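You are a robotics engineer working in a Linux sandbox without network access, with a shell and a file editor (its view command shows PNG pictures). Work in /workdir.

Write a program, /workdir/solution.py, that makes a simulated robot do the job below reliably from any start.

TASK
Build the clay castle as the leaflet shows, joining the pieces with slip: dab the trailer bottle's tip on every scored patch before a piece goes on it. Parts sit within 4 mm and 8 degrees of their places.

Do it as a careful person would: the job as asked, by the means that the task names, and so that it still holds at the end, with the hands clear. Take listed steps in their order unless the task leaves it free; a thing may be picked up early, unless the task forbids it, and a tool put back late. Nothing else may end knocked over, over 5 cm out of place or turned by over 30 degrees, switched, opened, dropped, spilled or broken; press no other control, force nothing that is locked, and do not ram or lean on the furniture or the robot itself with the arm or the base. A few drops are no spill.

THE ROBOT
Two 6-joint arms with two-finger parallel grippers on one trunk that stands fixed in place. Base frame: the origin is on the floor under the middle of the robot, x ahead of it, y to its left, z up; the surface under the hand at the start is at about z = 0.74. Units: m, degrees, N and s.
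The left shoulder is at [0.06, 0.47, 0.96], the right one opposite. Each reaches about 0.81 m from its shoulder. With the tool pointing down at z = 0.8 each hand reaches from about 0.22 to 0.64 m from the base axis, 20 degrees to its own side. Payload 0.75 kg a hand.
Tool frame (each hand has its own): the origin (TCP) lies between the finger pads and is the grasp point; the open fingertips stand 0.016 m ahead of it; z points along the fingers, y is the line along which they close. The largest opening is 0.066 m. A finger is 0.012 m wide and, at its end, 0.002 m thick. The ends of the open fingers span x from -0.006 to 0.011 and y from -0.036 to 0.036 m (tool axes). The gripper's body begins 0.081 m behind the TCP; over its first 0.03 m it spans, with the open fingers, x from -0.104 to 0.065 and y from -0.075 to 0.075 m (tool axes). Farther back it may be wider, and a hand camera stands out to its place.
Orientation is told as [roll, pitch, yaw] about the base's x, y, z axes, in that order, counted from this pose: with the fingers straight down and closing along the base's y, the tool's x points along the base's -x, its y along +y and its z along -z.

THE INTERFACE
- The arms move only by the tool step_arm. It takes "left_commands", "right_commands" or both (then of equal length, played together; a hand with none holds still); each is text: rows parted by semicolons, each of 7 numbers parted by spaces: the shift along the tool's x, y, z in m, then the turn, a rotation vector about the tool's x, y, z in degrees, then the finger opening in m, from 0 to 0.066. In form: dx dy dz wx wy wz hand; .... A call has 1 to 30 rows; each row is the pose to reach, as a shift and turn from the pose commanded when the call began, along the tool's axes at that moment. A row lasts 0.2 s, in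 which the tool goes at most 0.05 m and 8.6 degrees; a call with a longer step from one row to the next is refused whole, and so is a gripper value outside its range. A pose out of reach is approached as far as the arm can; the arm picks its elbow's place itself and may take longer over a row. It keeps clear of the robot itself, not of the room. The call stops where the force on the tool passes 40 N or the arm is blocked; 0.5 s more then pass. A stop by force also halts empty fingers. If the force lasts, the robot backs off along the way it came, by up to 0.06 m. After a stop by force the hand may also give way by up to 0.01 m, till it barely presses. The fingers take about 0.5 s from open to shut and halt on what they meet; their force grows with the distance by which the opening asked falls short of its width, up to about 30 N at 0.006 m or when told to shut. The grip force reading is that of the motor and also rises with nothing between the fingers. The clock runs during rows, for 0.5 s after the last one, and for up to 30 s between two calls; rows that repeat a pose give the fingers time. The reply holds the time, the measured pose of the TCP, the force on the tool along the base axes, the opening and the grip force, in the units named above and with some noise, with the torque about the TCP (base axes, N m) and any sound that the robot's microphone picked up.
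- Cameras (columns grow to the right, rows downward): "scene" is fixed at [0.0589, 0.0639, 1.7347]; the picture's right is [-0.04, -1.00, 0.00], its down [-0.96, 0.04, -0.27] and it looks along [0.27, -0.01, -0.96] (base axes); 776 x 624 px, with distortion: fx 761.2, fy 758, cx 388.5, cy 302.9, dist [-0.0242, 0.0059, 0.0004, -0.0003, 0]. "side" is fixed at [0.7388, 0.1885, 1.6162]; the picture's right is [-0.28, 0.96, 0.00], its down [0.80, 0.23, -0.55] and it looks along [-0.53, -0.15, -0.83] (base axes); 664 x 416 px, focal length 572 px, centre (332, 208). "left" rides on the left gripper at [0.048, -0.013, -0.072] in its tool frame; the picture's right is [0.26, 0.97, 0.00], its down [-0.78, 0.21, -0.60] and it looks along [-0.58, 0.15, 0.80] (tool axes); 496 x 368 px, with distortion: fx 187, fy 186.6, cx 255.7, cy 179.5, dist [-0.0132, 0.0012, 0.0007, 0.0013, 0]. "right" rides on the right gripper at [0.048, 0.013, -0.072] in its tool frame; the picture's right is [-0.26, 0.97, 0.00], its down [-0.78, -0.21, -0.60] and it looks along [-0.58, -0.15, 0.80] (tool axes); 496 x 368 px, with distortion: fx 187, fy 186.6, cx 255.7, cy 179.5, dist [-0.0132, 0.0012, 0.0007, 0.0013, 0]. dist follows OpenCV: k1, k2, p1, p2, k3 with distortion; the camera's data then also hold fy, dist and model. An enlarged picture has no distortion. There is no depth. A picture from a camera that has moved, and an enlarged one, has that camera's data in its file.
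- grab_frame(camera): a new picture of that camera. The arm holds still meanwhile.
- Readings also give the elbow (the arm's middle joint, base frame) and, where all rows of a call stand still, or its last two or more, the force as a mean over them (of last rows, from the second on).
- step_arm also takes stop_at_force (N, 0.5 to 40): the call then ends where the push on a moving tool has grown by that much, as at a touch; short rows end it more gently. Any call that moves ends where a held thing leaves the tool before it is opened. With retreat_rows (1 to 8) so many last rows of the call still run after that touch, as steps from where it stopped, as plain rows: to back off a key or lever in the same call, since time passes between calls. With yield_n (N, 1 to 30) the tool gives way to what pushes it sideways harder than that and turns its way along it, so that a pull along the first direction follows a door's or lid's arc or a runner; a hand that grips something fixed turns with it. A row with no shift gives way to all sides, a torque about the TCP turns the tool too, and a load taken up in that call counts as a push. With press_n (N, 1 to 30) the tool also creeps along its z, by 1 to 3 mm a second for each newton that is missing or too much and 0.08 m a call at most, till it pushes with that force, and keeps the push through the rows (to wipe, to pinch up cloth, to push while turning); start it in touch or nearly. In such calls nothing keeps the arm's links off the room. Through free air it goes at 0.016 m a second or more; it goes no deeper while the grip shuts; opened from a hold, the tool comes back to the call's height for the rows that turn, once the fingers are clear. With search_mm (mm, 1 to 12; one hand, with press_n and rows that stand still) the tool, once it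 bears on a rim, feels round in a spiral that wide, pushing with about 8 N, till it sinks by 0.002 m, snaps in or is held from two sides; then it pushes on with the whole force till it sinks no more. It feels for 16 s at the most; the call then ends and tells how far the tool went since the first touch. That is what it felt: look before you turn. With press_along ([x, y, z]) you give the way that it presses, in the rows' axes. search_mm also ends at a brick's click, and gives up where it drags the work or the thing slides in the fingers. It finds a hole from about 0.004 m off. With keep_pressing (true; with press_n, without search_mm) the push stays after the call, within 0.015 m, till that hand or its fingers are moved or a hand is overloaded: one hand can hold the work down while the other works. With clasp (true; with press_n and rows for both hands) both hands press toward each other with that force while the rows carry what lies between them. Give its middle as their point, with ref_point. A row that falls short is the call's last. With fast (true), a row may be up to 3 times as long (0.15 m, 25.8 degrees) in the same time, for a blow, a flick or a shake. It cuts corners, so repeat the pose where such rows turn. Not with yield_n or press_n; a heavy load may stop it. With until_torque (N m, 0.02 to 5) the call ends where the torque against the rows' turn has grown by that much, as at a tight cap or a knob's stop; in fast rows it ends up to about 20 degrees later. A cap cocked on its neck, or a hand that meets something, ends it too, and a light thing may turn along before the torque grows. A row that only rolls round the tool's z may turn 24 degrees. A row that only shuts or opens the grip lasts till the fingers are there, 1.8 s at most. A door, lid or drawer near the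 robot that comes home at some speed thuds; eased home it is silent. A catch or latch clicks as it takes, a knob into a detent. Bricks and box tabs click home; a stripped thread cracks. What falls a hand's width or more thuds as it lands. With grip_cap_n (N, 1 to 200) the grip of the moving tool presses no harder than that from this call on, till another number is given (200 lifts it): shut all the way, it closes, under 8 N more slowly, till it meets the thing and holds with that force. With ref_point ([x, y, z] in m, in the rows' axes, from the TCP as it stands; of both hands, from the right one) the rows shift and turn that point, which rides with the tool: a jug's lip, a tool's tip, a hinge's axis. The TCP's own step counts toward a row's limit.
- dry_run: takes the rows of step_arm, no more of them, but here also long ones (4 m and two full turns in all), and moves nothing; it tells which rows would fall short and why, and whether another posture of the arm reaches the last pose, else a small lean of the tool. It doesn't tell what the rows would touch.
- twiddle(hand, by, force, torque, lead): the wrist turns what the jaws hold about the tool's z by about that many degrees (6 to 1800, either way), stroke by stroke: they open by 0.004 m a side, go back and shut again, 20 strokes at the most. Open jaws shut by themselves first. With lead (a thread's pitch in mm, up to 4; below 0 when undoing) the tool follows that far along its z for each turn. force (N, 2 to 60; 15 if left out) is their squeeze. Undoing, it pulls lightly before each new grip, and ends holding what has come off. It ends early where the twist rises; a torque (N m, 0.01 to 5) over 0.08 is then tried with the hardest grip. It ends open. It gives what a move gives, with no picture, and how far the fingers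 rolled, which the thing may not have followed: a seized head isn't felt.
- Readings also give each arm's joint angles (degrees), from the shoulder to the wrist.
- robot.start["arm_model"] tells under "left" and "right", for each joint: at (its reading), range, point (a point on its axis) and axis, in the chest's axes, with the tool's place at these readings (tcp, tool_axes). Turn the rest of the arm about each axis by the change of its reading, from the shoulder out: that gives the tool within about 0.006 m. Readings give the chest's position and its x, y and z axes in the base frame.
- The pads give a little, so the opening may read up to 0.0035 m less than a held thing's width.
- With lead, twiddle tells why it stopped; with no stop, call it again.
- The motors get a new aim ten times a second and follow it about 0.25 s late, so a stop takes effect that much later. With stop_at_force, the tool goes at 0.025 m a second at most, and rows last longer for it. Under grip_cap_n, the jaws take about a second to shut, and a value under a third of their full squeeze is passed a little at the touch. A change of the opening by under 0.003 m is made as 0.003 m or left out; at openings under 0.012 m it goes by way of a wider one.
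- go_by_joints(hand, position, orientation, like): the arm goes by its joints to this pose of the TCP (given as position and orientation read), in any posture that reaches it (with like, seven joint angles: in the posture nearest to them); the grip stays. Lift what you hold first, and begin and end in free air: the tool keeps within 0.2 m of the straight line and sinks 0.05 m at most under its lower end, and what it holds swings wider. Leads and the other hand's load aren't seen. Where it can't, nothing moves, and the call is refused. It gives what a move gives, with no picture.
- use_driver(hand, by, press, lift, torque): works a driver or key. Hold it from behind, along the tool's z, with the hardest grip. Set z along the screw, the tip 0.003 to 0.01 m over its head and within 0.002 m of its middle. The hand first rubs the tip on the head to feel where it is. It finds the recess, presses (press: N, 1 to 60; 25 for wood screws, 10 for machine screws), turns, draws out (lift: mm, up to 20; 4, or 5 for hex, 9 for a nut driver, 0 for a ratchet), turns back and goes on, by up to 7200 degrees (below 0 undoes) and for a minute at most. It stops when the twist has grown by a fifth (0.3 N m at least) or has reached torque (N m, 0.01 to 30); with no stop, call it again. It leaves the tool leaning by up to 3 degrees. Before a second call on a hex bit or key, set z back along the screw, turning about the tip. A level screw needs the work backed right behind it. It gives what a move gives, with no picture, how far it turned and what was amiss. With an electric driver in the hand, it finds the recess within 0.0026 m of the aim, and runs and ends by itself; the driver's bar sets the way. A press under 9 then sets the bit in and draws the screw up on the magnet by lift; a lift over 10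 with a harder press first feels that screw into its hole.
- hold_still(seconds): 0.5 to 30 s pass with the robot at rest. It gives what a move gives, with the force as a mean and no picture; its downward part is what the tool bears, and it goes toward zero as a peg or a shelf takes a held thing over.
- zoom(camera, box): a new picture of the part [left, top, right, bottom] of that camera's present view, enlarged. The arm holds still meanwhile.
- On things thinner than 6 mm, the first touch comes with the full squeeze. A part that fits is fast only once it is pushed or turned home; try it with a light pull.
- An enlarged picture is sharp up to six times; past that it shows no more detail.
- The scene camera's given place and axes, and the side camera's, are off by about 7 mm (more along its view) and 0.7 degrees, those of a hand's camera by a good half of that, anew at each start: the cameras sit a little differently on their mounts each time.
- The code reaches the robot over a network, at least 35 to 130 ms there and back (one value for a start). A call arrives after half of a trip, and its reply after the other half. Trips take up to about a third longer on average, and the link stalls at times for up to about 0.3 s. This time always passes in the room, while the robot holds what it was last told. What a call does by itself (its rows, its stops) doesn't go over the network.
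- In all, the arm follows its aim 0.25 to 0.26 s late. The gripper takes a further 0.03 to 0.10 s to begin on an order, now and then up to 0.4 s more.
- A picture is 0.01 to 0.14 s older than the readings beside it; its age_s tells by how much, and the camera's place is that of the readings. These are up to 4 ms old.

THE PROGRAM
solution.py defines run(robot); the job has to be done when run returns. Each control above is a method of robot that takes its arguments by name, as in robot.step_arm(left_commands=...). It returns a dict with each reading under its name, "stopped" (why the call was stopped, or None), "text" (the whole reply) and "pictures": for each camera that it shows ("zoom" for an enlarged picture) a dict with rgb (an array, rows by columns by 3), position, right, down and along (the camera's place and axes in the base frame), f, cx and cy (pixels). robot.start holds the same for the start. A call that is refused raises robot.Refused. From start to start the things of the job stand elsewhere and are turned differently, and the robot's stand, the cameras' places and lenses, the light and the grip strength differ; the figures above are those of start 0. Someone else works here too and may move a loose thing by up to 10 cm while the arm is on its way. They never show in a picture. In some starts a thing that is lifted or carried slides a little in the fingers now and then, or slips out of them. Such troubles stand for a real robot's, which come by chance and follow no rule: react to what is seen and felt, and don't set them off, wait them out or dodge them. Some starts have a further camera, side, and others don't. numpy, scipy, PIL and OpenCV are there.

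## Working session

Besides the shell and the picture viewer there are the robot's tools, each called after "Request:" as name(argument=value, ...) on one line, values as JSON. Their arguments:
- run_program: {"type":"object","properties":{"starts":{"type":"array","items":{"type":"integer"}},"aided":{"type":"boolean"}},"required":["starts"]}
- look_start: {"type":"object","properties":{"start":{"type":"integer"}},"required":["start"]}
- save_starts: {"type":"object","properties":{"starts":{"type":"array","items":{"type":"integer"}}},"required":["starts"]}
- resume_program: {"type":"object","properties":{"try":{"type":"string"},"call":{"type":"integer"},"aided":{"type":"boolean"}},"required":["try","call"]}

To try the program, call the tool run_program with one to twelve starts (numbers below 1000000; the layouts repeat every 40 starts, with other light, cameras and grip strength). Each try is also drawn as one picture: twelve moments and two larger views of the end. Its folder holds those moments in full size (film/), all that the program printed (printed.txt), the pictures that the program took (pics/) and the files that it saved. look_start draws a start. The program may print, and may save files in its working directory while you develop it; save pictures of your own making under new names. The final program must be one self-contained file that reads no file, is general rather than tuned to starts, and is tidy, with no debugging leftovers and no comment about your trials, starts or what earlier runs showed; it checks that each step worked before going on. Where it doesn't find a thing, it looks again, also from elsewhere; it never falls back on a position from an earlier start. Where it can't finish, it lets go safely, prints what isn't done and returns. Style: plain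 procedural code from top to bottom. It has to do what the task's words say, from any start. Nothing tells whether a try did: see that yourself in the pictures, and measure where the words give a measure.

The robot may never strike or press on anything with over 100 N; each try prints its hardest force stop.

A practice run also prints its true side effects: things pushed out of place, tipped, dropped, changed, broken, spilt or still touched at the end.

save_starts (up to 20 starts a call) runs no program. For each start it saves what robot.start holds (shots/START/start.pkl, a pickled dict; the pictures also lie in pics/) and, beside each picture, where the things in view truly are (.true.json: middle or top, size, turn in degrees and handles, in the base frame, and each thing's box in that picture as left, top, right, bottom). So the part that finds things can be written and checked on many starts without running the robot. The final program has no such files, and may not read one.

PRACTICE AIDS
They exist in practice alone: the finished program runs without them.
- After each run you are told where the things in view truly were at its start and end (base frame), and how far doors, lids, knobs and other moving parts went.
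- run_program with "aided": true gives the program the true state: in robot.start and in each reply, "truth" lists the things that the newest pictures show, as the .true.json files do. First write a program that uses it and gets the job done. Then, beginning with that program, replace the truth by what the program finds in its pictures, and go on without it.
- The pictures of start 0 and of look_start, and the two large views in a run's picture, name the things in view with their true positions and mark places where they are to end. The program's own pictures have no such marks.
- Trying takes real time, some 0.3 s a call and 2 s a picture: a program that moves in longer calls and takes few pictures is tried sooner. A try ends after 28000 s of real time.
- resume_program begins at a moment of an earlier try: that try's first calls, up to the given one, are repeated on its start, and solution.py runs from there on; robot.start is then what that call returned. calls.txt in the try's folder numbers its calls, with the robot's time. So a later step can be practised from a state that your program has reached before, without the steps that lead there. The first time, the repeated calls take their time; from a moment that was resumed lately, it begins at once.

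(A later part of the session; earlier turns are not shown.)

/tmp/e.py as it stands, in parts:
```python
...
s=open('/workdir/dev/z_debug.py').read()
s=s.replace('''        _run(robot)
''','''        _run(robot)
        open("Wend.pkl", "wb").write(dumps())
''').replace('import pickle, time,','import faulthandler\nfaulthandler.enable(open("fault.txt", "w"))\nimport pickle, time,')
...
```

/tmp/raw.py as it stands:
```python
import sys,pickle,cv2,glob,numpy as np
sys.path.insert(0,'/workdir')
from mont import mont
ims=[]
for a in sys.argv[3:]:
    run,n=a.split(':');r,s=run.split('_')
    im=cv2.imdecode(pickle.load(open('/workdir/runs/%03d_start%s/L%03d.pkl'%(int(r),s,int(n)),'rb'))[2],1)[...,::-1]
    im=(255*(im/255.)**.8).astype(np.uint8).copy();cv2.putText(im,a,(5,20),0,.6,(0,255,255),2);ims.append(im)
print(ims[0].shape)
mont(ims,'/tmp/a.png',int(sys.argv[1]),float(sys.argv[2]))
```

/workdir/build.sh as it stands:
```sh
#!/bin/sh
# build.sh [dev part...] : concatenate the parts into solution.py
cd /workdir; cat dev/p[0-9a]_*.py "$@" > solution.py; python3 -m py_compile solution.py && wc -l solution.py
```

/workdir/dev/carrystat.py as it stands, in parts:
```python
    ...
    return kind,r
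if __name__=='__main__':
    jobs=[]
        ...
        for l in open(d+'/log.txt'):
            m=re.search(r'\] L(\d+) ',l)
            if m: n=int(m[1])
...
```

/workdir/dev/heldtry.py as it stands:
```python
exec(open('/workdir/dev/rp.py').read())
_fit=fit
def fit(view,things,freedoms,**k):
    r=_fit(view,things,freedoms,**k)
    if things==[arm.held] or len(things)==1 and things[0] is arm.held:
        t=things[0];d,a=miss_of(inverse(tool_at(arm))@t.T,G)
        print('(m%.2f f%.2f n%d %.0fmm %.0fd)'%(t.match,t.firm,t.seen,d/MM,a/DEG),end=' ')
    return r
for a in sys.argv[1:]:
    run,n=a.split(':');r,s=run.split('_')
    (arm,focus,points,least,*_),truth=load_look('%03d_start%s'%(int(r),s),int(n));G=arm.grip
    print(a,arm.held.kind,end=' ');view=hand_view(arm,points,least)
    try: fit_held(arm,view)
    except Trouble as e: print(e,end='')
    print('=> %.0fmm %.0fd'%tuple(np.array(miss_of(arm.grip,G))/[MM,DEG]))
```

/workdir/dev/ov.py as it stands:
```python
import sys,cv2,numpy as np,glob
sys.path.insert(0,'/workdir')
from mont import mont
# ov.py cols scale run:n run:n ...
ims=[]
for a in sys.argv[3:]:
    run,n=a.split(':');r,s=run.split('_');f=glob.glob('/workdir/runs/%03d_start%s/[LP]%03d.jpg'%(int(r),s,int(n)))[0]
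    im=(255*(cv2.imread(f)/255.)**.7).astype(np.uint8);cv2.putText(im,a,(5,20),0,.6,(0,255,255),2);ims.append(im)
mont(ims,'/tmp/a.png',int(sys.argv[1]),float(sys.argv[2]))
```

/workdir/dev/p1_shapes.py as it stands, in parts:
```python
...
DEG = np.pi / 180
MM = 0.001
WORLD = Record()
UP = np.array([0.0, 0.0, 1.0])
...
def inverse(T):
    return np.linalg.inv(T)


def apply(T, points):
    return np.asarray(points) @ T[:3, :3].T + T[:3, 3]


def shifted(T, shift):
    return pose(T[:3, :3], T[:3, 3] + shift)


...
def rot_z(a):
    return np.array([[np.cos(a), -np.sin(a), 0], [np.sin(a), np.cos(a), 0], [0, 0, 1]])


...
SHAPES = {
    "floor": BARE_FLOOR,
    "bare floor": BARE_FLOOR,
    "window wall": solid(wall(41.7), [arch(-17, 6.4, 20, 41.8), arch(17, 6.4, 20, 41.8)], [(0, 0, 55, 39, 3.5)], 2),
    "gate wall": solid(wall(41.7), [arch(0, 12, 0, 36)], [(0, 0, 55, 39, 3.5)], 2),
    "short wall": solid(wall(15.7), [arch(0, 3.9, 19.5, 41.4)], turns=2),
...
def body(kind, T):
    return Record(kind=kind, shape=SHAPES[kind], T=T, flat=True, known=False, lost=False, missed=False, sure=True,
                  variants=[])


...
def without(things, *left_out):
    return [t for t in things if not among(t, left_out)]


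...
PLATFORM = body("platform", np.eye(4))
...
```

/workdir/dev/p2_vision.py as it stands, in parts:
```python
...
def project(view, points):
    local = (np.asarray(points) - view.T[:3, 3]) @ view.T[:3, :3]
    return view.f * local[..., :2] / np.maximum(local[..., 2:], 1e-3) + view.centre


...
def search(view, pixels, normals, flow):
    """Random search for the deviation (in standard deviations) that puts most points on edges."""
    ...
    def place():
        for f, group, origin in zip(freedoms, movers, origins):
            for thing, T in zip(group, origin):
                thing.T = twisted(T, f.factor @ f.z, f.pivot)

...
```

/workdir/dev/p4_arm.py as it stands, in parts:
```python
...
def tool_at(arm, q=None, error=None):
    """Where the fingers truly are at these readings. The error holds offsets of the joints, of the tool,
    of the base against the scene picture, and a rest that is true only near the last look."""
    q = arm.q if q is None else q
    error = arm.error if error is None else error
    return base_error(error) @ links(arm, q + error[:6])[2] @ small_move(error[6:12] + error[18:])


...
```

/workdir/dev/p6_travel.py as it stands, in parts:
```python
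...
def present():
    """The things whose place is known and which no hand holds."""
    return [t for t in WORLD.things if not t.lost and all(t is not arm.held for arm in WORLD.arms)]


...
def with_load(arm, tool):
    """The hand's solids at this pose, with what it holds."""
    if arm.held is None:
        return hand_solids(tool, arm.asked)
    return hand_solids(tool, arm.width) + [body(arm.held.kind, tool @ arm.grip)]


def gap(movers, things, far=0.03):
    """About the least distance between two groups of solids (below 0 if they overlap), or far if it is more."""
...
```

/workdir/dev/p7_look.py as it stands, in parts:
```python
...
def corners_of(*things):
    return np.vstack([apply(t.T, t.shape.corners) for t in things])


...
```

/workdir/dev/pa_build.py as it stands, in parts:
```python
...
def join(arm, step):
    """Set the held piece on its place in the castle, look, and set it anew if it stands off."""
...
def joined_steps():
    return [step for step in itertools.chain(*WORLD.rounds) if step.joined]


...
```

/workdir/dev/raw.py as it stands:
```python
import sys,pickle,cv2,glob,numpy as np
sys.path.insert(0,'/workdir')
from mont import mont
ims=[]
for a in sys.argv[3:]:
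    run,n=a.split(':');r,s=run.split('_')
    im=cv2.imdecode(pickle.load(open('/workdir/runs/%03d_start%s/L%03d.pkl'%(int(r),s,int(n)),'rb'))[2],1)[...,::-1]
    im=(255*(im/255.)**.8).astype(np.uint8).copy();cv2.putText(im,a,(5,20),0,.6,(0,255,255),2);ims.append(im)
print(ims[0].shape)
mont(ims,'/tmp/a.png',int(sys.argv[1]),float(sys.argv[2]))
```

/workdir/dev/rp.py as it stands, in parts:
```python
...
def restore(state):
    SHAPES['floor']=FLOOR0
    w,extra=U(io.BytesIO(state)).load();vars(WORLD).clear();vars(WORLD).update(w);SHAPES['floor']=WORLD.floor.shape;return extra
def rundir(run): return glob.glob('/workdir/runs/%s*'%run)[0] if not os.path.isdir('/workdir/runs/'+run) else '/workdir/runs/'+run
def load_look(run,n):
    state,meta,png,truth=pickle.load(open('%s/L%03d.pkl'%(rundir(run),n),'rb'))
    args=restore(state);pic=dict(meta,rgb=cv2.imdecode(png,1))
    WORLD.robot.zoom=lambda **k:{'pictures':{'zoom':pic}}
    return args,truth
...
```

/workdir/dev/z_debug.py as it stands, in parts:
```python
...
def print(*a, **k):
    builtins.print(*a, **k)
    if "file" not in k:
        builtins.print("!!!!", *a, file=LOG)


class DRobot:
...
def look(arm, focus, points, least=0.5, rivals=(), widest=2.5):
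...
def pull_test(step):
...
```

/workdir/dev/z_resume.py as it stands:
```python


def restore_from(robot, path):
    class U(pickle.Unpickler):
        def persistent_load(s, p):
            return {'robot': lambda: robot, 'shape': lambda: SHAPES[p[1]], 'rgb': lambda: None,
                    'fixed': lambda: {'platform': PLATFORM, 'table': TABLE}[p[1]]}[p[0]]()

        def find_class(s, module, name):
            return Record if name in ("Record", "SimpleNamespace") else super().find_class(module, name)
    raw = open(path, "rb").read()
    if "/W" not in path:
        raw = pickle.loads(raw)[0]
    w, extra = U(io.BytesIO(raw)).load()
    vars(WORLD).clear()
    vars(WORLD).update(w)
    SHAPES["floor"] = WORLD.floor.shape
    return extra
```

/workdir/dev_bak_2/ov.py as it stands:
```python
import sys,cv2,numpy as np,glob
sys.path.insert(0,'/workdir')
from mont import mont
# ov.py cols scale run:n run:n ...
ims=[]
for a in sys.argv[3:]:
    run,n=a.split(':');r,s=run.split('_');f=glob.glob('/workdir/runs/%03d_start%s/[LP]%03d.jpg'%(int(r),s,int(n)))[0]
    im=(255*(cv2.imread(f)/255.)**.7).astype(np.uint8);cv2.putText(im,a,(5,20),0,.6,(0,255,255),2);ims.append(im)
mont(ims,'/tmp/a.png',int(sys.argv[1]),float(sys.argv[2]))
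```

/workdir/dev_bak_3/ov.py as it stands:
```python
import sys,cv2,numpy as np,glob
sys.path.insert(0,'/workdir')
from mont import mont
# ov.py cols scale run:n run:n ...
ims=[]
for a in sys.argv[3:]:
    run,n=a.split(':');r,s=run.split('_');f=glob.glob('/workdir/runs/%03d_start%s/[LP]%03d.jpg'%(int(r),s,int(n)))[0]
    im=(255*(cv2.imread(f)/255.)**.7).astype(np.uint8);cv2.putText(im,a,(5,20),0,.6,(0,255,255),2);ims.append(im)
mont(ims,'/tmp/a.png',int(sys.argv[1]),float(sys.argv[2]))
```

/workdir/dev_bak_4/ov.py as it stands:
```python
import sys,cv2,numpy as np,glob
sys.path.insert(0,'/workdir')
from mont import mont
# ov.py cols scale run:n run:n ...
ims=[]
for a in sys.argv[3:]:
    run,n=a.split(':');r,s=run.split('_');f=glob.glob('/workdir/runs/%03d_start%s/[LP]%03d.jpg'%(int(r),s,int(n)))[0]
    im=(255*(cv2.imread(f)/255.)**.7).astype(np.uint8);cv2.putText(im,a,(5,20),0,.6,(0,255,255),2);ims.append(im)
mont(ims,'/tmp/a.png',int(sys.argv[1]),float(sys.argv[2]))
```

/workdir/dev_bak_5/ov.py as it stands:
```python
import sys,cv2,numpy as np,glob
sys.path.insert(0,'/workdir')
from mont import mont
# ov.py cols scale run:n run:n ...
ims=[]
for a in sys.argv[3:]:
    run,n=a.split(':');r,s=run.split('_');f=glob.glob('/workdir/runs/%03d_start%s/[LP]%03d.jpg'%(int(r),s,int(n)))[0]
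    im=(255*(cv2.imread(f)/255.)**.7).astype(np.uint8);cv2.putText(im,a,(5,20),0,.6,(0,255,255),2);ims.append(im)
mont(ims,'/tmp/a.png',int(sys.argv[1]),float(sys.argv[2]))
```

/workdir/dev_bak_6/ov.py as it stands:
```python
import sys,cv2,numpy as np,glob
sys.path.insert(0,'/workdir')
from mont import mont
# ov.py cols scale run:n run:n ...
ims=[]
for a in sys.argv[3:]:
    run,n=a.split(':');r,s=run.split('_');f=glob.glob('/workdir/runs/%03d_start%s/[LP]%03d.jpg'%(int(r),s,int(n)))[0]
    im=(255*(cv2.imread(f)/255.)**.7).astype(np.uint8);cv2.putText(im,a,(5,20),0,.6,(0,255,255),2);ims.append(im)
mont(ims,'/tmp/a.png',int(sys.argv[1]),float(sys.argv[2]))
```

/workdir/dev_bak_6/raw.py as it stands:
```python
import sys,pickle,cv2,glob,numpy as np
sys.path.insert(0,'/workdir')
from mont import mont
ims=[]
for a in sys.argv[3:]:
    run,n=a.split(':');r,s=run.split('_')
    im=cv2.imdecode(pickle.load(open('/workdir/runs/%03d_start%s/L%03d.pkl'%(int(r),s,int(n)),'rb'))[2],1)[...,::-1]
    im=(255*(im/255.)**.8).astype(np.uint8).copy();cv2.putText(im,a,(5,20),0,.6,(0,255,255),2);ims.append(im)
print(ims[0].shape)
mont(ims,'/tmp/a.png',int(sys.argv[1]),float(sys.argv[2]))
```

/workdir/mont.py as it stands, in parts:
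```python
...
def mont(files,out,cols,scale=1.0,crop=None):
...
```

View /tmp/a.png

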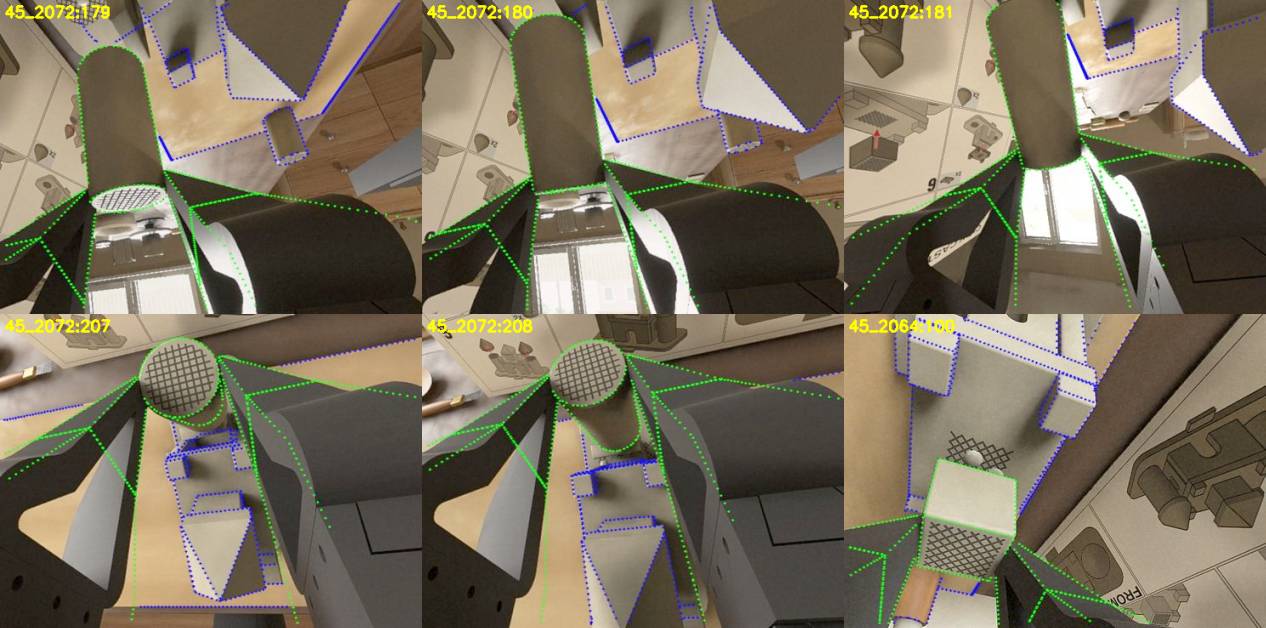

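```bash
cd /workdir/runs/045_start2072; awk '/ L17[5-9] /{f=1} f&&!/touch_down|seats|measure_castle/{print; n++} n>46{exit}' log.txt | cut -c1-190 | sed 's/    settle/settle/; s/ c[0-9]* p[0-9]*\]//' ; cd ../../dev; cat > seats2.py <<'EOF'
exec(open('/workdir/dev/rp.py').read())
np.set_printoptions(precision=1,suppress=True,linewidth=220)
for a in sys.argv[1:]:
    run,n=a.split(':');r,s=run.split('_');run='%03d_start%s'%(int(r),s)
    if n=='end': restore(open(rundir(run)+'/Wend.pkl','rb').read())
    else: load_look(run,int(n))
    print(a,' '.join('%s%s'%(st.kind[:3],(st.seat[:2,3]-st.place[:2,3])/MM) for st in joined_steps()))
EOF
python3 seats2.py 45_2072:{100,175,200,end} 45_2060:end 45_2064:end 45_2067:end
```

```text
[ 1038 L175 l q0.61 0.2s tool[-0.4 -1.5 1.6][ 0.1 -0.2 -0. ] tower(138,0.66,0.53)[ 0.2 -1.5 -0. ][-0.1 0.1 -0. ]
[ 1038 pick tower right tilt 40 at [393.5  74.1 748. ] cost 16.8
[ 1054 settle miss [ 0.7 -0.1 2.2][ 0.2 -0.2 -0. ] F [0.9, 0.7, 2.3]
[ 1054 L176 r q0.86 0.1s tool[-1. -1.3 -0.7][-0. -0. -0.1] tower(182,0.89,0.58)[-1.8 -0.2 0. ][ 0.1 -0.1 0. ]
[ 1057 settle miss [-0.4 -1.  0.8][-0.  0.  0.1] F [0.9, 0.5, 2.2]
[ 1058     fingers 0.0 -> 34.7
[ 1060 join tower
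[ 1067 L177 r q0.85/0.75 0.1s tool[0.3 0.2 0. ][-0.2 -0.1 0.1] floor(238,0.77,0.63)[-0.8 -1.1 -0. ][-0. -0. -0.5] held(177)[-0.2 1.1 -0.8][-0.7 0.2 0.8] 
[ 1070 settle miss [ 0.7 -1.3 -8.1][-0.9 0.6 0.2] F [3.1, 0.6, 1.6]
[ 1070 L178 r q0.88/0.96 0.1s tool[ 0. -0.2 -0.2][0. 0. 0.] held(178)[ 0.1 -0.  0.2][0.1 0.2 0.1] 
[ 1072 settle miss [-1.1 0.1 0.6][-0.1 0.2 -0. ] F [-2.4, -3.7, 0.7]
[ 1072 L179 r q0.92/0.99 0.1s tool[-0.1 0.2 0.2][ 0. -0. 0.] held(175)[-0. -0. -0.2][-0.1 -0.1 -0.2] 
[ 1076 settle miss [ 8.4 15.2 48.4][ 4.2 -3.3 -1. ] F [5.8, 3.6, 19.6]
[ 1076 L180 r q0.87/0.93 0.1s tool[-0.4 -0.1 -0. ][ 0.1 -0.1 0.1] held(185)[ 12.  2.8 -14.1][-1.3 16.  2.1] 
[ 1079 settle touch miss [ 9.2 15.2 55.8][ 4.4 -2.8 -1. ] F [7.0, 6.8, 22.0]
[ 1079 L181 r q0.83/0.93 0.1s tool[-0.4 0.3 -0.4][ 0. -0. -0.1] held(130)[ 7.1 -0.3 -15.4][-0.1 13.8 -0.5] 
[ 1082 settle touch miss [ 8.9 -6.1 15.7][ 0.8 -0.3 -1.5] F [1.1, -2.8, 9.6]
[ 1082 L182 r q0.90/0.61 0.3s tool[ 1.8 2.4 -0.5][-0.  0.1 0.2] held(149)[-0.3 -1.6 -0.2][ 0.5 1.7 -1.2] 
[ 1084 settle touch miss [ 9.7 -3.2 15.8][ 0.6 -0.4 -1.6] F [1.9, -0.9, 8.4]
[ 1084 L183 r q0.79/0.66 0.3s tool[-0.4 0.  1.1][ 0.1 0. -0. ] held(133)[-0.3 -0.6 0.8][-0. -0.9 -0.7] 
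[ 1087 settle touch miss [ 8.9 -4.3 16.1][ 1.1 0.1 -1.3] F [0.9, -2.2, 10.1]
[ 1087 L184 r q0.63/0.59 0.3s tool[-0.  0. -0.1][ 0. -0.  0.1] held(146)[-1.5 -1.  2.5][ 0.5 -2.4 -0.7] 
[ 1090 settle touch miss [ 9.3 -5. 14.9][ 1.  0. -1.6] F [3.1, -1.1, 10.1]
[ 1090 L185 r q0.87/0.61 0.3s tool[ 0.7 0.2 -0.6][-0.1 -0.2 -0.1] held(142)[ 0.9 0.4 -0.7][-0.2 1.  0.3] 
[ 1092 settle touch miss [ 9.4 -4.9 14.3][ 0.5 -0.2 -1.6] F [1.7, -2.7, 8.6]
[ 1092 L186 r q0.88/0.69 0.1s tool[ 0.6 0.1 -0.2][ 0.1 -0.1 -0.1] held(145)[-0. 0. 0.][ 0.1 -0.1 0. ] 
[ 1094 settle touch miss [ 9.5 -5.6 14. ][ 0.8 -0.2 -1.4] F [-1.0, -4.0, 10.0]
[ 1094 L187 r q0.90/0.61 0.3s tool[0.4 0.4 0.5][ 0. -0.1 -0. ] held(144)[-0.1 -0.1 0.4][-0. -0.4 -0.1] 
[ 1097 settle touch miss [10.3 -5.5 14.1][ 1.1 0.1 -1.5] F [3.0, -2.3, 9.5]
[ 1097 L188 r q0.94/0.58 0.2s tool[0.3 0.6 0. ][ 0. -0. -0.1] held(145)[-0.2 -0.4 0.8][ 0. -0.5 -0.3] 
!!!! 1097 s: the tower does not settle on its place
[ 1097 recover 
[ 1103 P189 0.3s lost [] tipped [('bottle', 0)] unknown []
[ 1103 put_down tower on board
[ 1111 settle miss [1.1 0.9 3.2][ 0.6 -0.7 0.2] F [0.0, 0.2, 2.3]
[ 1111 L190 r q0.82/1.12 0.1s tool[-1.4 -1.5 0.3][-0.  0.4 -0.2] held(226)[ 0.1 0.7 -0.8][ 0. -0.1 0.6] 
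[ 1113 settle miss [-0.3 0.7 -0.2][0. 0. 0.1] F [0.5, -0.8, 1.3]
[ 1113 L191 r q0.80 0.1s tool[0. 0. 0.][-0. -0. 0.] held(226)[-0.1 -0.4 0.1][ 0.2 -0.2 -0.4] 
[ 1116 settle touch miss [-0.1 0.7 2.8][0.1 0.3 0.1] F [2.9, 1.7, 9.2]
[ 1118     fingers 59.8 -> 59.5
[ 1120 ROUND ['tower', 'tower']
[ 1120 review tower
[ 1120 ROUND ['tower', 'tower']
[ 1120 pick tower left tilt 0 at [425.1 216.3 748. ] cost 16.3
[ 1132 settle miss [-0.8 1.4 1.1][ 0.2 -0.1 -0.1] F [2.0, -0.5, 2.2]
[ 1132 L192 l q0.75 0.1s tool[-0.7 0. -1. ][ 0. -0.1 0. ] tower(141,0.77,0.68)[ 0. -0.3 0. ][ 0. -0. 0.]
[ 1135 settle miss [ 1.2 0. -1.9][-0.  0.1 -0.2] F [0.9, 0.5, 1.9]
45_2072:100 win[0.3 0.2] sho[-2.8 -1.1] sho[0.5 0.8]
45_2072:175 win[ 0.3 -0.2] sho[-2.5 -1.8] sho[1.2 0.2] gat[ 0.7 -1.7] roo[-0.2 -0.9] tur[ 0.5 -0.9] spi[ 0.9 -0.1]
45_2072:200 win[ 0.3 -0.2] sho[-2.5 -1.8] sho[1.2 0.2] gat[ 0.7 -1.7] roo[-0.2 -0.9] tur[ 0.5 -0.9] spi[ 0.9 -0.1]
45_2072:end win[ 0.3 -0.2] sho[-2.5 -1.8] sho[1.2 0.1] gat[ 1.2 -0.8] roo[ 0.2 -0.5] tur[ 0.7 -1.3] spi[ 1.2 -0.1] tow[-1.2 -0.6] tow[-2.8  0.8] con[-1.7  0.4] con[-0. -1.]
45_2060:end win[ 1.5 -0.2] sho[-0.2 -4.3] sho[-1.2 -1. ] gat[ 1.1 -2.1] roo[ 0.6 -1. ] tur[-0.4 -1.4] spi[ 0.1 -0.9] tow[ 0.2 -0.3] tow[-0.1 -0.5] con[ 0.8 -0.9] con[-0.2 -1.2]
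45_2064:end win[-1.5  0.1] sho[-0.6 -0.1] sho[ 0.2 -1.8] gat[ 0.7 -0.8] roo[-0.2 -0.1] tur[0.3 1. ] spi[1.3 1.2] tow[-0.4  0.3] tow[-0.4 -0.9] con[-0.8  0.2] con[-1.   0.4]
45_2067:end win[-0.7 -0.7] sho[-1.9 -0.8] sho[0.5 0.6] gat[-0.6 -1.2] roo[-0.5 -0.1] tur[-0.1  1. ] spi[0.9 1. ] tow[2.6 0.2] tow[-0.2  1.1] con[1.2 0.5] con[0.4 1.6]
```

```bash
cd /workdir/dev; cat > /tmp/b1.py <<'EOF'
exec(open('/workdir/dev/rp.py').read())
np.set_printoptions(precision=1,suppress=True,linewidth=220)
def report(arm,tool,label):
    ps=[body(s.kind,WORLD.floor.T@s.seat) for s in joined_steps()]+[WORLD.leaflet,PLATFORM]+without(present(),WORLD.floor)
    o=[]
    for name,m in zip(('f+','f-','palm','load'),with_load(arm,tool)):
        g,k=min((gap([m],[p],.05),p.kind) for p in ps);o.append('%s %.1f %s'%(name,g/MM,k))
    print(label,'foot',apply(inverse(WORLD.floor.T),(tool@arm.grip)[:3,3])/MM,' | '.join(o))
for n in (179,180,181,182):
    (arm,*a),_=load_look('045_start2072',n);look(arm,*a);report(arm,tool_at(arm),'L%d q%s'%(n,arm.q/DEG))
    if n==179:
        t0=tool_at(arm)
        for h in (10,20,30,45,60,75): report(arm,shifted(t0,-h*MM*UP),'   down %d'%h)
print(SHAPES['palm'].parts.__len__(),[ (p.corners.min(0)/MM,p.corners.max(0)/MM) for p in SHAPES['palm'].parts])
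EOF
python3 /tmp/b1.py; grep -n "43 N" -B9 ../runs/045_start2072/log.txt | cut -c1-150
```

```text
L179 q[ 34.   50.4  47.9  30.7  53.4 -58.7] foot [-71.1  -0.4  85.9] f+ 38.6 spire | f- 50.0 bottle | palm 50.0 bottle | load 11.7 roof
   down 10 foot [-71.1  -0.4  75.9] f+ 33.0 spire | f- 50.0 bottle | palm 50.0 bottle | load 9.3 roof
   down 20 foot [-71.   -0.4  65.9] f+ 27.5 spire | f- 50.0 bottle | palm 50.0 bottle | load 8.9 short wall
   down 30 foot [-71.   -0.4  55.9] f+ 22.0 spire | f- 39.9 roof | palm 50.0 bottle | load 8.8 short wall
   down 45 foot [-70.9  -0.4  40.9] f+ 13.9 spire | f- 38.5 roof | palm 50.0 bottle | load 8.7 short wall
   down 60 foot [-70.9  -0.4  25.9] f+ 8.9 spire | f- 38.2 roof | palm 40.7 spire | load 8.6 short wall
   down 75 foot [-70.8  -0.3  10.9] f+ 1.4 roof | f- 37.6 short wall | palm 29.3 spire | load 8.5 short wall
L180 q[ 34.8  51.6  52.   36.7  44.1 -65.2] foot [-74.9  -2.9  66.6] f+ 25.0 spire | f- 50.0 bottle | palm 50.0 bottle | load 12.8 short wall
L181 q[  32.    49.9   65.2   71.6   37.2 -100.8] foot [-77.6  -2.8  65.4] f+ 16.6 spire | f- 50.0 bottle | palm 37.5 spire | load 15.5 short wall
L182 q[  28.4   54.8   71.4   95.    44.4 -124.8] foot [-78.    8.5  24.1] f+ 0.4 roof | f- 46.3 roof | palm 23.2 cone | load 14.6 short wall
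4 [(array([ -42.,  -80., -118.]), array([ 42.,  80., -76.])), (array([  35.,  -33., -110.]), array([ 73.,  33., -64.])), (array([-121.,  -29., -145.]), array([-30.,  29., -88.])), (array([ -40.,  -45., -250.]), array([  40.,   45., -110.]))]
651-[ 1262 c687 p221]     settle touch miss [19.7 1. 48.1][ 2.6 -4.7 0.3] F [6.3, 2.0, 18.9]
652-[ 1262 c687 p221]   touch_down -> 45.6 0.0s
653-[ 1262 c688 p222] L208 r q0.86/0.89 0.2s tool[-0.2 -0. -0.5][-0.3 -0. -0.1] held(139)[-11.7  2.9 -20. ][ -1. -20.4 -1.9] 
654-[ 1266 c689 p222]     settle touch miss [20. -1.5 50.2][ 2.3 -4.3 -0.3] F [5.2, -2.6, 22.6]
655-[ 1266 c689 p222]   touch_down -> 47.7 0.0s
656-[ 1266 c690 p223] L209 r q0.70/0.90 0.1s tool[-0.  0. -0.1][-0.1 0.  0.1] held(163)[ -3.5  0.1 -21.9][ -0.1 -19.1 -0.2] 
657-[ 1269 c691 p223]     settle touch miss [ 9.2 10.3 56.4][ 2.9 -4.8 0.8] F [0.1, -4.3, 24.8]
658-[ 1269 c691 p223]   touch_down -> 53.9 0.0s
659-[ 1269 c692 p224] L210 r q0.77/0.61 0.3s tool[ 0.2 -1.5 -0.9][0.1 0.1 0.1] held(170)[ 0.5 -0.7 -4.5][-0.3 -4.1 0.6] 
660:!!!! 1273 s: the right arm stopped: stopped in row 11 (right hand): the force on the tool passed its limit at 43 N (the readings are from after th
```

```bash
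cd /workdir/dev; grep -n -A3 '"leaflet"\|"platform"' p1_shapes.py | head -12; grep -n "PLATFORM.T" p*.py; cat >> /tmp/b1.py <<'EOF'
print('leaflet',corners_of(WORLD.leaflet).min(0)/MM,corners_of(WORLD.leaflet).max(0)/MM,'platform',corners_of(PLATFORM).min(0)/MM,corners_of(PLATFORM).max(0)/MM,'floor',WORLD.floor.T[:3,3]/MM)
EOF
python3 /tmp/b1.py | tail -1; python3 raw.py 2 1.3 45_2072:{181,182,208,210} 2>&1 | tail -1
```

```text
207:    "leaflet": solid([convex([(x, y + d, z) for x in (-210, 210) for y, z in ((0, 0), (147, 261)) for d in (0, 4)])]),
208:    "platform": solid([block((-300, 180), (-800, 800), (600, 840))]),
209-    "table": solid([block((0, 1000), (-900, 900), (600, 739))]),
210-    "finger 1": solid(finger(1)),
211-    "finger -1": solid(finger(-1)),
--
247:PLATFORM = body("platform", np.eye(4))
248-TABLE = body("table", np.eye(4))
leaflet [ 633.9 -305.6  739. ] [ 785.   114.4 1000. ] platform [-300. -800.  600.] [180. 800. 840.] floor [507.6 -43.2 748.1]
(369, 496, 3)
```

View /tmp/a.png

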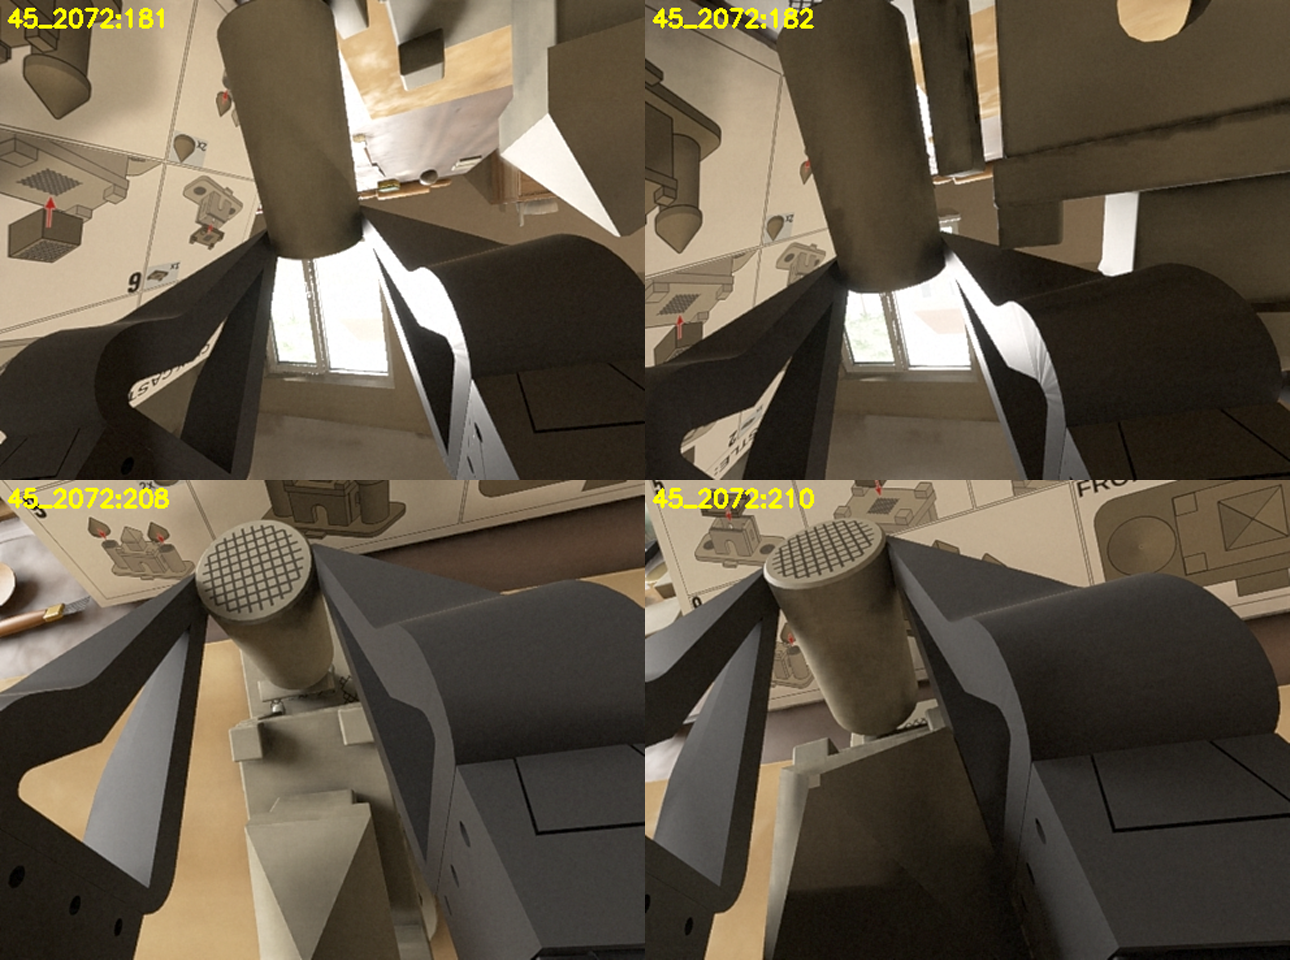

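```bash
cd /workdir/runs/045_start2072; awk '/ L17[5-9] /{exit} /dab_patch|BARE|join |ROUND/{printf "%s | ", substr($0,2,5) substr($0,index($0,"]")+1,32)} /measure_castle/{m=1;next} m&&/ L[0-9]/{match($0,/L[0-9]+/);a=substr($0,RSTART,RLENGTH);match($0,/floor\([^)]*\)/);printf "%s %s | ",a,substr($0,RSTART+5,RLENGTH-5);m=0} /touch_down/{printf "t"}' log.txt | sed 's/  */ /g; s/is_bare -> //g' | fold -w 220
```

```text
 70 ROUND ['window wall', 'short wa | tttt 236 dab_patch [-30.8 22. 10. ] g | 260 dab_patch [-37. -10.5 10. ] g | 276 dab_patch [ 37. -10.5 10. ] g | 292 dab_patch [-37.8 -22. 10. ] g | 308 dab_patch [ 17.6 -22. 10. ] g 
| t 347 join window wall | ttL52 (389,0.87,0.79) | L53 (505,0.78,0.74) | 385 join short wall | ttttttttL72 (376,0.89,0.85) | L73 (490,0.80,0.76) | 472 join short wall | tL81 (486,0.74,0.69) | L82 (475,0.79,0.72) | 501 RO
UND ['gate wall'] | t 546 dab_patch [-37.8 -22. 10. ] g | 565 dab_patch [ 17.6 -22. 10. ] g | t 603 join gate wall | tttL104 (732,0.80,0.77) | L105 (766,0.75,0.70) | 630 ROUND ['roof'] | 645 dab_patch [29.7 21.8 64.8] gr
ip | 667 dab_patch [ 29.4 -24.3 64.9] g | t 713 join roof | ttL124 (497,0.79,0.77) | L125 (604,0.73,0.66) | 744 ROUND ['turret'] | 763 dab_patch [-0.2 6.1 75. ] grip | t 804 join turret | ttttL141 (612,0.75,0.66) | L142 
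(939,0.66,0.58) | 846 ROUND ['spire', 'tower', 'tower | 864 dab_patch [ 0.3 -8. 103.4] g | 882 BARE 0.0s | 890 BARE 0.0s | 890 dab_patch [-68.3 7. 10. ] g | 911 dab_patch [68.3 7. 10. ] grip | t 962 join spire | ttttttL1
70 (624,0.63,0.59) | L171 (732,0.61,0.58) | t
```

```bash
cd /workdir/dev; python3 ov.py 3 0.85 45_2072:{104,105,124,125,142,171}; awk '/join gate/{f=1} f&&/ L[0-9]+ /{print; n++} n>6{exit}' ../runs/045_start2072/log.txt | cut -c1-200 | sed 's/ c[0-9]* p[0-9]*\]//'
```

```text
[  606 L97 r q0.75/0.75 0.2s tool[0.3 0.4 0.2][-0.  0.1 -0.1] floor(322,0.77,0.62)[-0.2 0.6 0. ][ 0. -0.  0.1] held(291)[-0. -0.5 1.3][ 0.1 0.5 -0.4] 
[  609 L98 r q0.74/0.98 0.2s tool[-0.  0.1 -0.2][-0. 0. 0.] held(293)[-0.1 0.  0.2][ 0.1 -0.5 0. ] 
[  613 L99 r q0.79/0.92 0.2s tool[ 0.2 -0.3 0.3][ 0.  0.1 -0. ] held(286)[-0.1 0.1 -0.3][-0.1 -0.  0.1] 
[  615 L100 r q0.77/0.92 0.1s tool[-0.2 0.2 0. ][0. 0. 0.] held(198)[-0.1 0.  0.1][-0. -0. -0.1] 
[  618 L101 r q0.80/0.89 0.1s tool[ 0.3 -0. -0. ][-0. 0. -0.] held(199)[ 0.3 0.2 -0.3][-0.3 0.6 -0.1] 
[  622 L102 r q0.73 0.2s tool[-0.2 -0.  0.1][-0. -0. 0.] gate wall(263,0.80,0.59)[-0.3 0. -0. ][ 0.  0. -0.1] floor(546,0.75,0.65)[-0.1 -0.3 0. ][ 0.  0.1 -0. ] 
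[  624 L103 r q0.71 0.2s tool[-0. -0.2 -0.1][ 0. -0. -0.] gate wall(232,0.73,0.61)[-0.1 -0.1 -0. ][0. 0. 0.] floor(547,0.76,0.66)[-0.2 -0.1 -0. ][-0. -0. 0.] 
```

View /tmp/a.png

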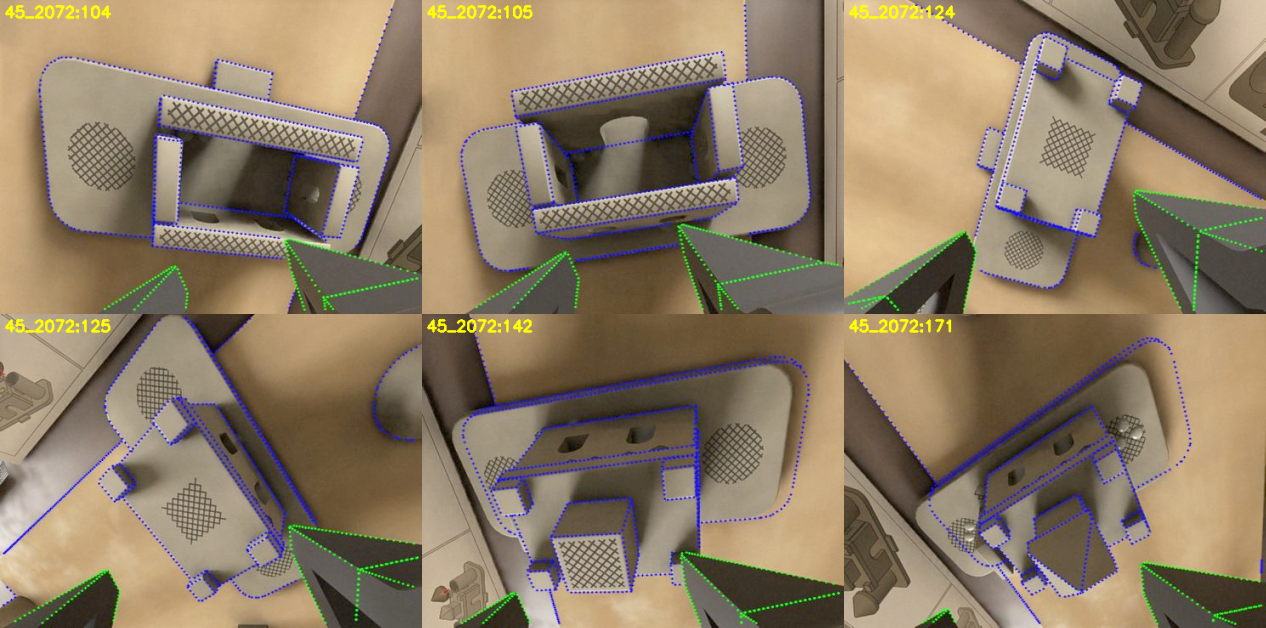

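```bash
cd /workdir/dev; cat > dabpics.py <<'EOF'
exec(open('/workdir/dev/rp.py').read())
import re
def dab_looks(run):
    """(look number, first spot) of the last look of each dab_patch"""
    out=[];cur=None
    for l in open(rundir(run)+'/log.txt'):
        m=re.search(r'\] (dab_patch|put_down|recover|pick)(?: \[([^\]]*)\])?',l)
        if m:
            if cur and cur[0]: out.append(tuple(cur))
            cur=[None,np.array(m[2].split(),float)*MM] if m[1]=='dab_patch' else None
        m=re.search(r'\] L(\d+) ',l)
        if m and cur: cur[0]=int(m[1])
    return out
def flat_view(run,n,spot,res=.2,half=(45,14)):
    (arm,*a),_=load_look(run,n);view=look(arm,*a)
    ps=[p for r in WORLD.rounds for s in r for p in s.patches if p.under.seat is not None]
    p=min(ps,key=lambda p:np.linalg.norm(apply(p.under.seat,p.spots)-spot,axis=1).min());S=apply(p.under.seat,p.spots)
    R=np.eye(3) if np.ptp(S[:,0])>=np.ptp(S[:,1])*.8 else rot_z(np.pi/2)
    gx,gy=np.meshgrid(np.arange(-half[0],half[0],res)*MM,-np.arange(-half[1],half[1],res)*MM)
    P=S.mean(0)+np.stack([gx,gy,0*gx+.7*MM],-1)@R.T
    im=cv2.remap(view.rgb,project(view,apply(WORLD.floor.T,P)).astype(np.float32),None,cv2.INTER_CUBIC)
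    return im,((S-S.mean(0))@R)[:,:2]/MM
if __name__=='__main__':
    ims=[]
    for a in sys.argv[1:]:
        run,idx=a.split(':');r,s=run.split('_');run='%03d_start%s'%(int(r),s);L=dab_looks(run)
        for i in (map(int,idx.split(',')) if idx else range(len(L))):
            im,S=flat_view(run,*L[i]);im=np.ascontiguousarray(im[...,::-1]);im=np.clip(im*(150/np.median(im[50:90])),0,255).astype(np.uint8)
            for x,y in S: cv2.drawMarker(im,(int((x+45)*5),int((14-y)*5)),(0,0,255),0,5)
            cv2.putText(im,'%s#%d L%d'%(s,i,L[i][0]),(3,12),0,.45,(0,255,255),1);ims.append(im)
    mont(ims,'/tmp/a.png',3,1)
EOF
export OMP_NUM_THREADS=1; python3 dabpics.py 45_2072:0,1,2,3,4,5,6,7,8 42_2032:0,1,2,3,4,5 45_2060:0,1,3
```

```text
(no output)
```

View /tmp/a.png

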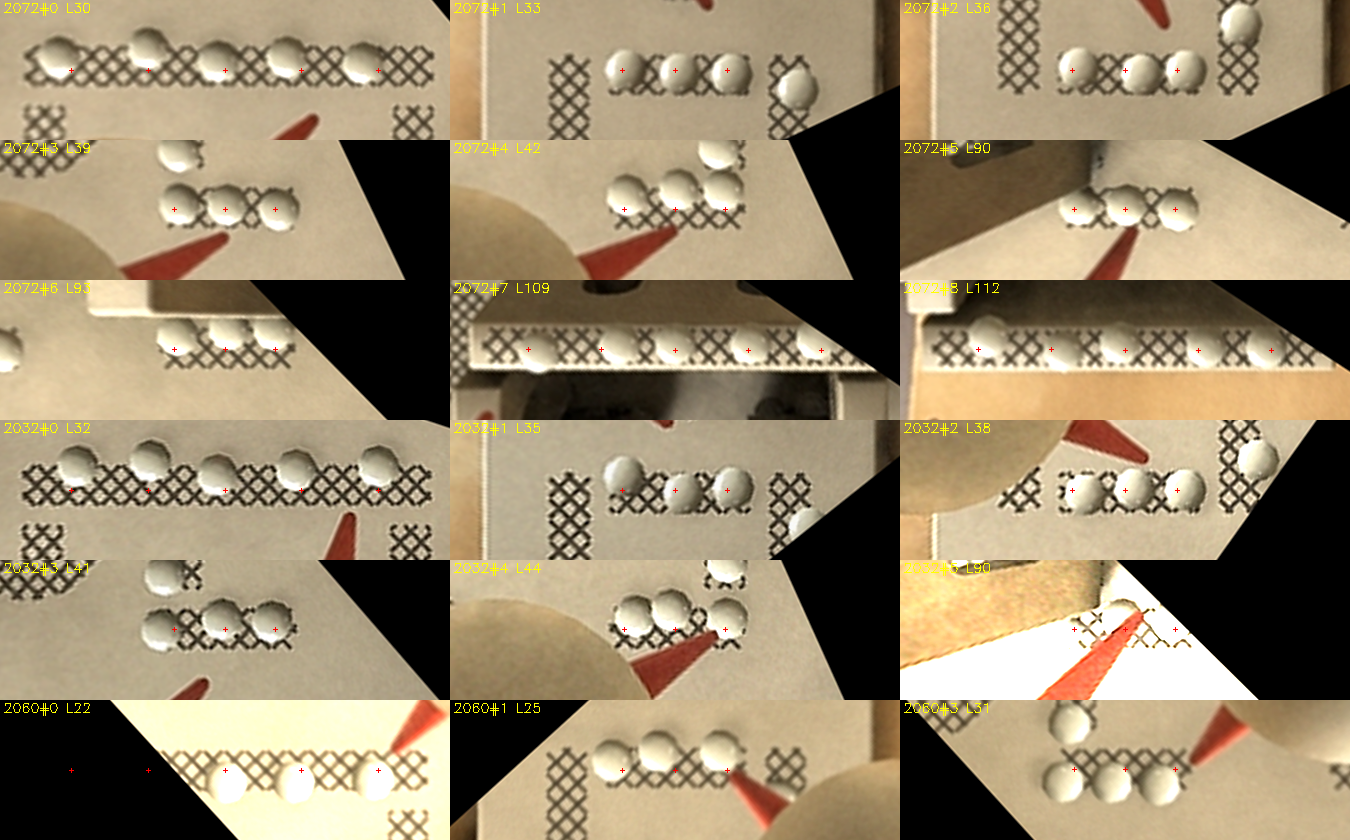

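```bash
cd /workdir
ls runs/045_start2072/W*; cat > dev/x5.py <<'EOF'


def run(robot):
    robot = DRobot(robot)
    restore_from(robot, "/workdir/runs/045_start2072/" + WFILE)
    for step in WORLD.rounds[0][::-1]:
        print(step.kind, "age at join", [round(step.joined - p.dabbed) for p in step.patches])
        try:
            pull_test(step)
        except Trouble as t:
            print(t)
EOF
W=$(grep "ROUND \['roof" runs/045_start2072/log.txt | sed 's/.* c\([0-9]*\) .*/\1/'); echo $W; printf 'WFILE = "W%04d.pkl"\n' $W >> dev/x5.py; ./build.sh dev/z_debug.py dev/z_resume.py dev/x5.py
```

```text
runs/045_start2072/W0028.pkl
runs/045_start2072/W0271.pkl
runs/045_start2072/W0345.pkl
runs/045_start2072/W0411.pkl
runs/045_start2072/W0470.pkl
runs/045_start2072/W0624.pkl
runs/045_start2072/W0710.pkl
runs/045_start2072/W0768.pkl
runs/045_start2072/Wend.pkl
345
2757 solution.py
```

Request:
resume_program(try="045_start2072", call=345, aided=true)

```text
start 2072: the program ran to its end; ended at 748 s after 53 calls; force stops 0; side effects: none; picture: runs/046_start2072/film.png
truly, at the start (base frame, m): castle floor middle [0.514, -0.026, 0.753], turned -176.0 degrees; gate wall middle [0.473, 0.12, 0.776], turned -90.0 degrees; window wall middle [0.545, 0.105, 0.776], turned -90.0 degrees; short wall middle [0.369, 0.126, 0.776], turned -161.0 degrees; round tower middle [0.521, 0.258, 0.783], turned 164.0 degrees; cone roof middle [0.377, -0.178, 0.769], turned -74.0 degrees; short wall middle [0.634, 0.193, 0.757], turned 97.0 degrees; round tower middle [0.416, 0.222, 0.783], turned -91.0 degrees; cone roof middle [0.497, -0.155, 0.769], turned 163.0 degrees; battlement roof middle [0.525, -0.248, 0.758], turned -90.0 degrees; square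 turret middle [0.377, 0.018, 0.762], turned -23.0 degrees; pyramid spire middle [0.421, -0.328, 0.765], turned -115.0 degrees; clay pieces board middle [0.465, -0.07, 0.744], turned -90.0 degrees; slip trailer bottle middle [0.495, -0.355, 0.829], turned -90.0 degrees; wire scoring tool middle [0.626, 0.209, 0.746], turned -86.0 degrees; trailer stand middle [0.495, -0.355, 0.786], turned -90.0 degrees
truly, at the end (base frame, m): castle floor middle [0.505, -0.027, 0.753], turned -174.0 degrees; gate wall middle [0.506, -0.006, 0.786], turned -174.0 degrees; window wall middle [0.508, -0.055, 0.786], turned -175.0 degrees; short wall middle [0.468, -0.037, 0.786], turned 96.0 degrees; round tower middle [0.521, 0.258, 0.783], turned 164.0 degrees; cone roof middle [0.377, -0.178, 0.769], turned -74.0 degrees; short wall middle [0.546, -0.028, 0.786], turned -84.0 degrees; round tower middle [0.416, 0.222, 0.783], turned -91.0 degrees; cone roof middle [0.497, -0.155, 0.769], turned 163.0 degrees; battlement roof middle [0.525, -0.248, 0.758], turned -90.0 degrees; square turret middle [0.377, 0.018, 0.762], turned -23.0 degrees; pyramid spire middle [0.421, -0.328, 0.765], turned -115.0 degrees; clay pieces board middle [0.465, -0.07, 0.744], turned -90.0 degrees; castle leaflet middle [0.722, -0.09, 0.873], turned -90.0 degrees; slip trailer bottle middle [0.494, -0.354, 0.829], turned -90.0 degrees; trailer stand middle [0.495, -0.355, 0.786], turned -90.0 degrees
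gate wall age at join [69, 51]
PULL gate wall tool 12 floor 0 piece 12
short wall age at join [210]
PULL short wall tool 4 floor 5 piece 5
short wall age at join [176]
PULL short wall tool 7 floor 5 piece 6
the right arm stopped: stopped in row 3 (right hand): the held thing left the tool; the commanded pose is now the measured one
window wall age at join [124]
PULL window wall tool 3 floor 3 piece 3
```

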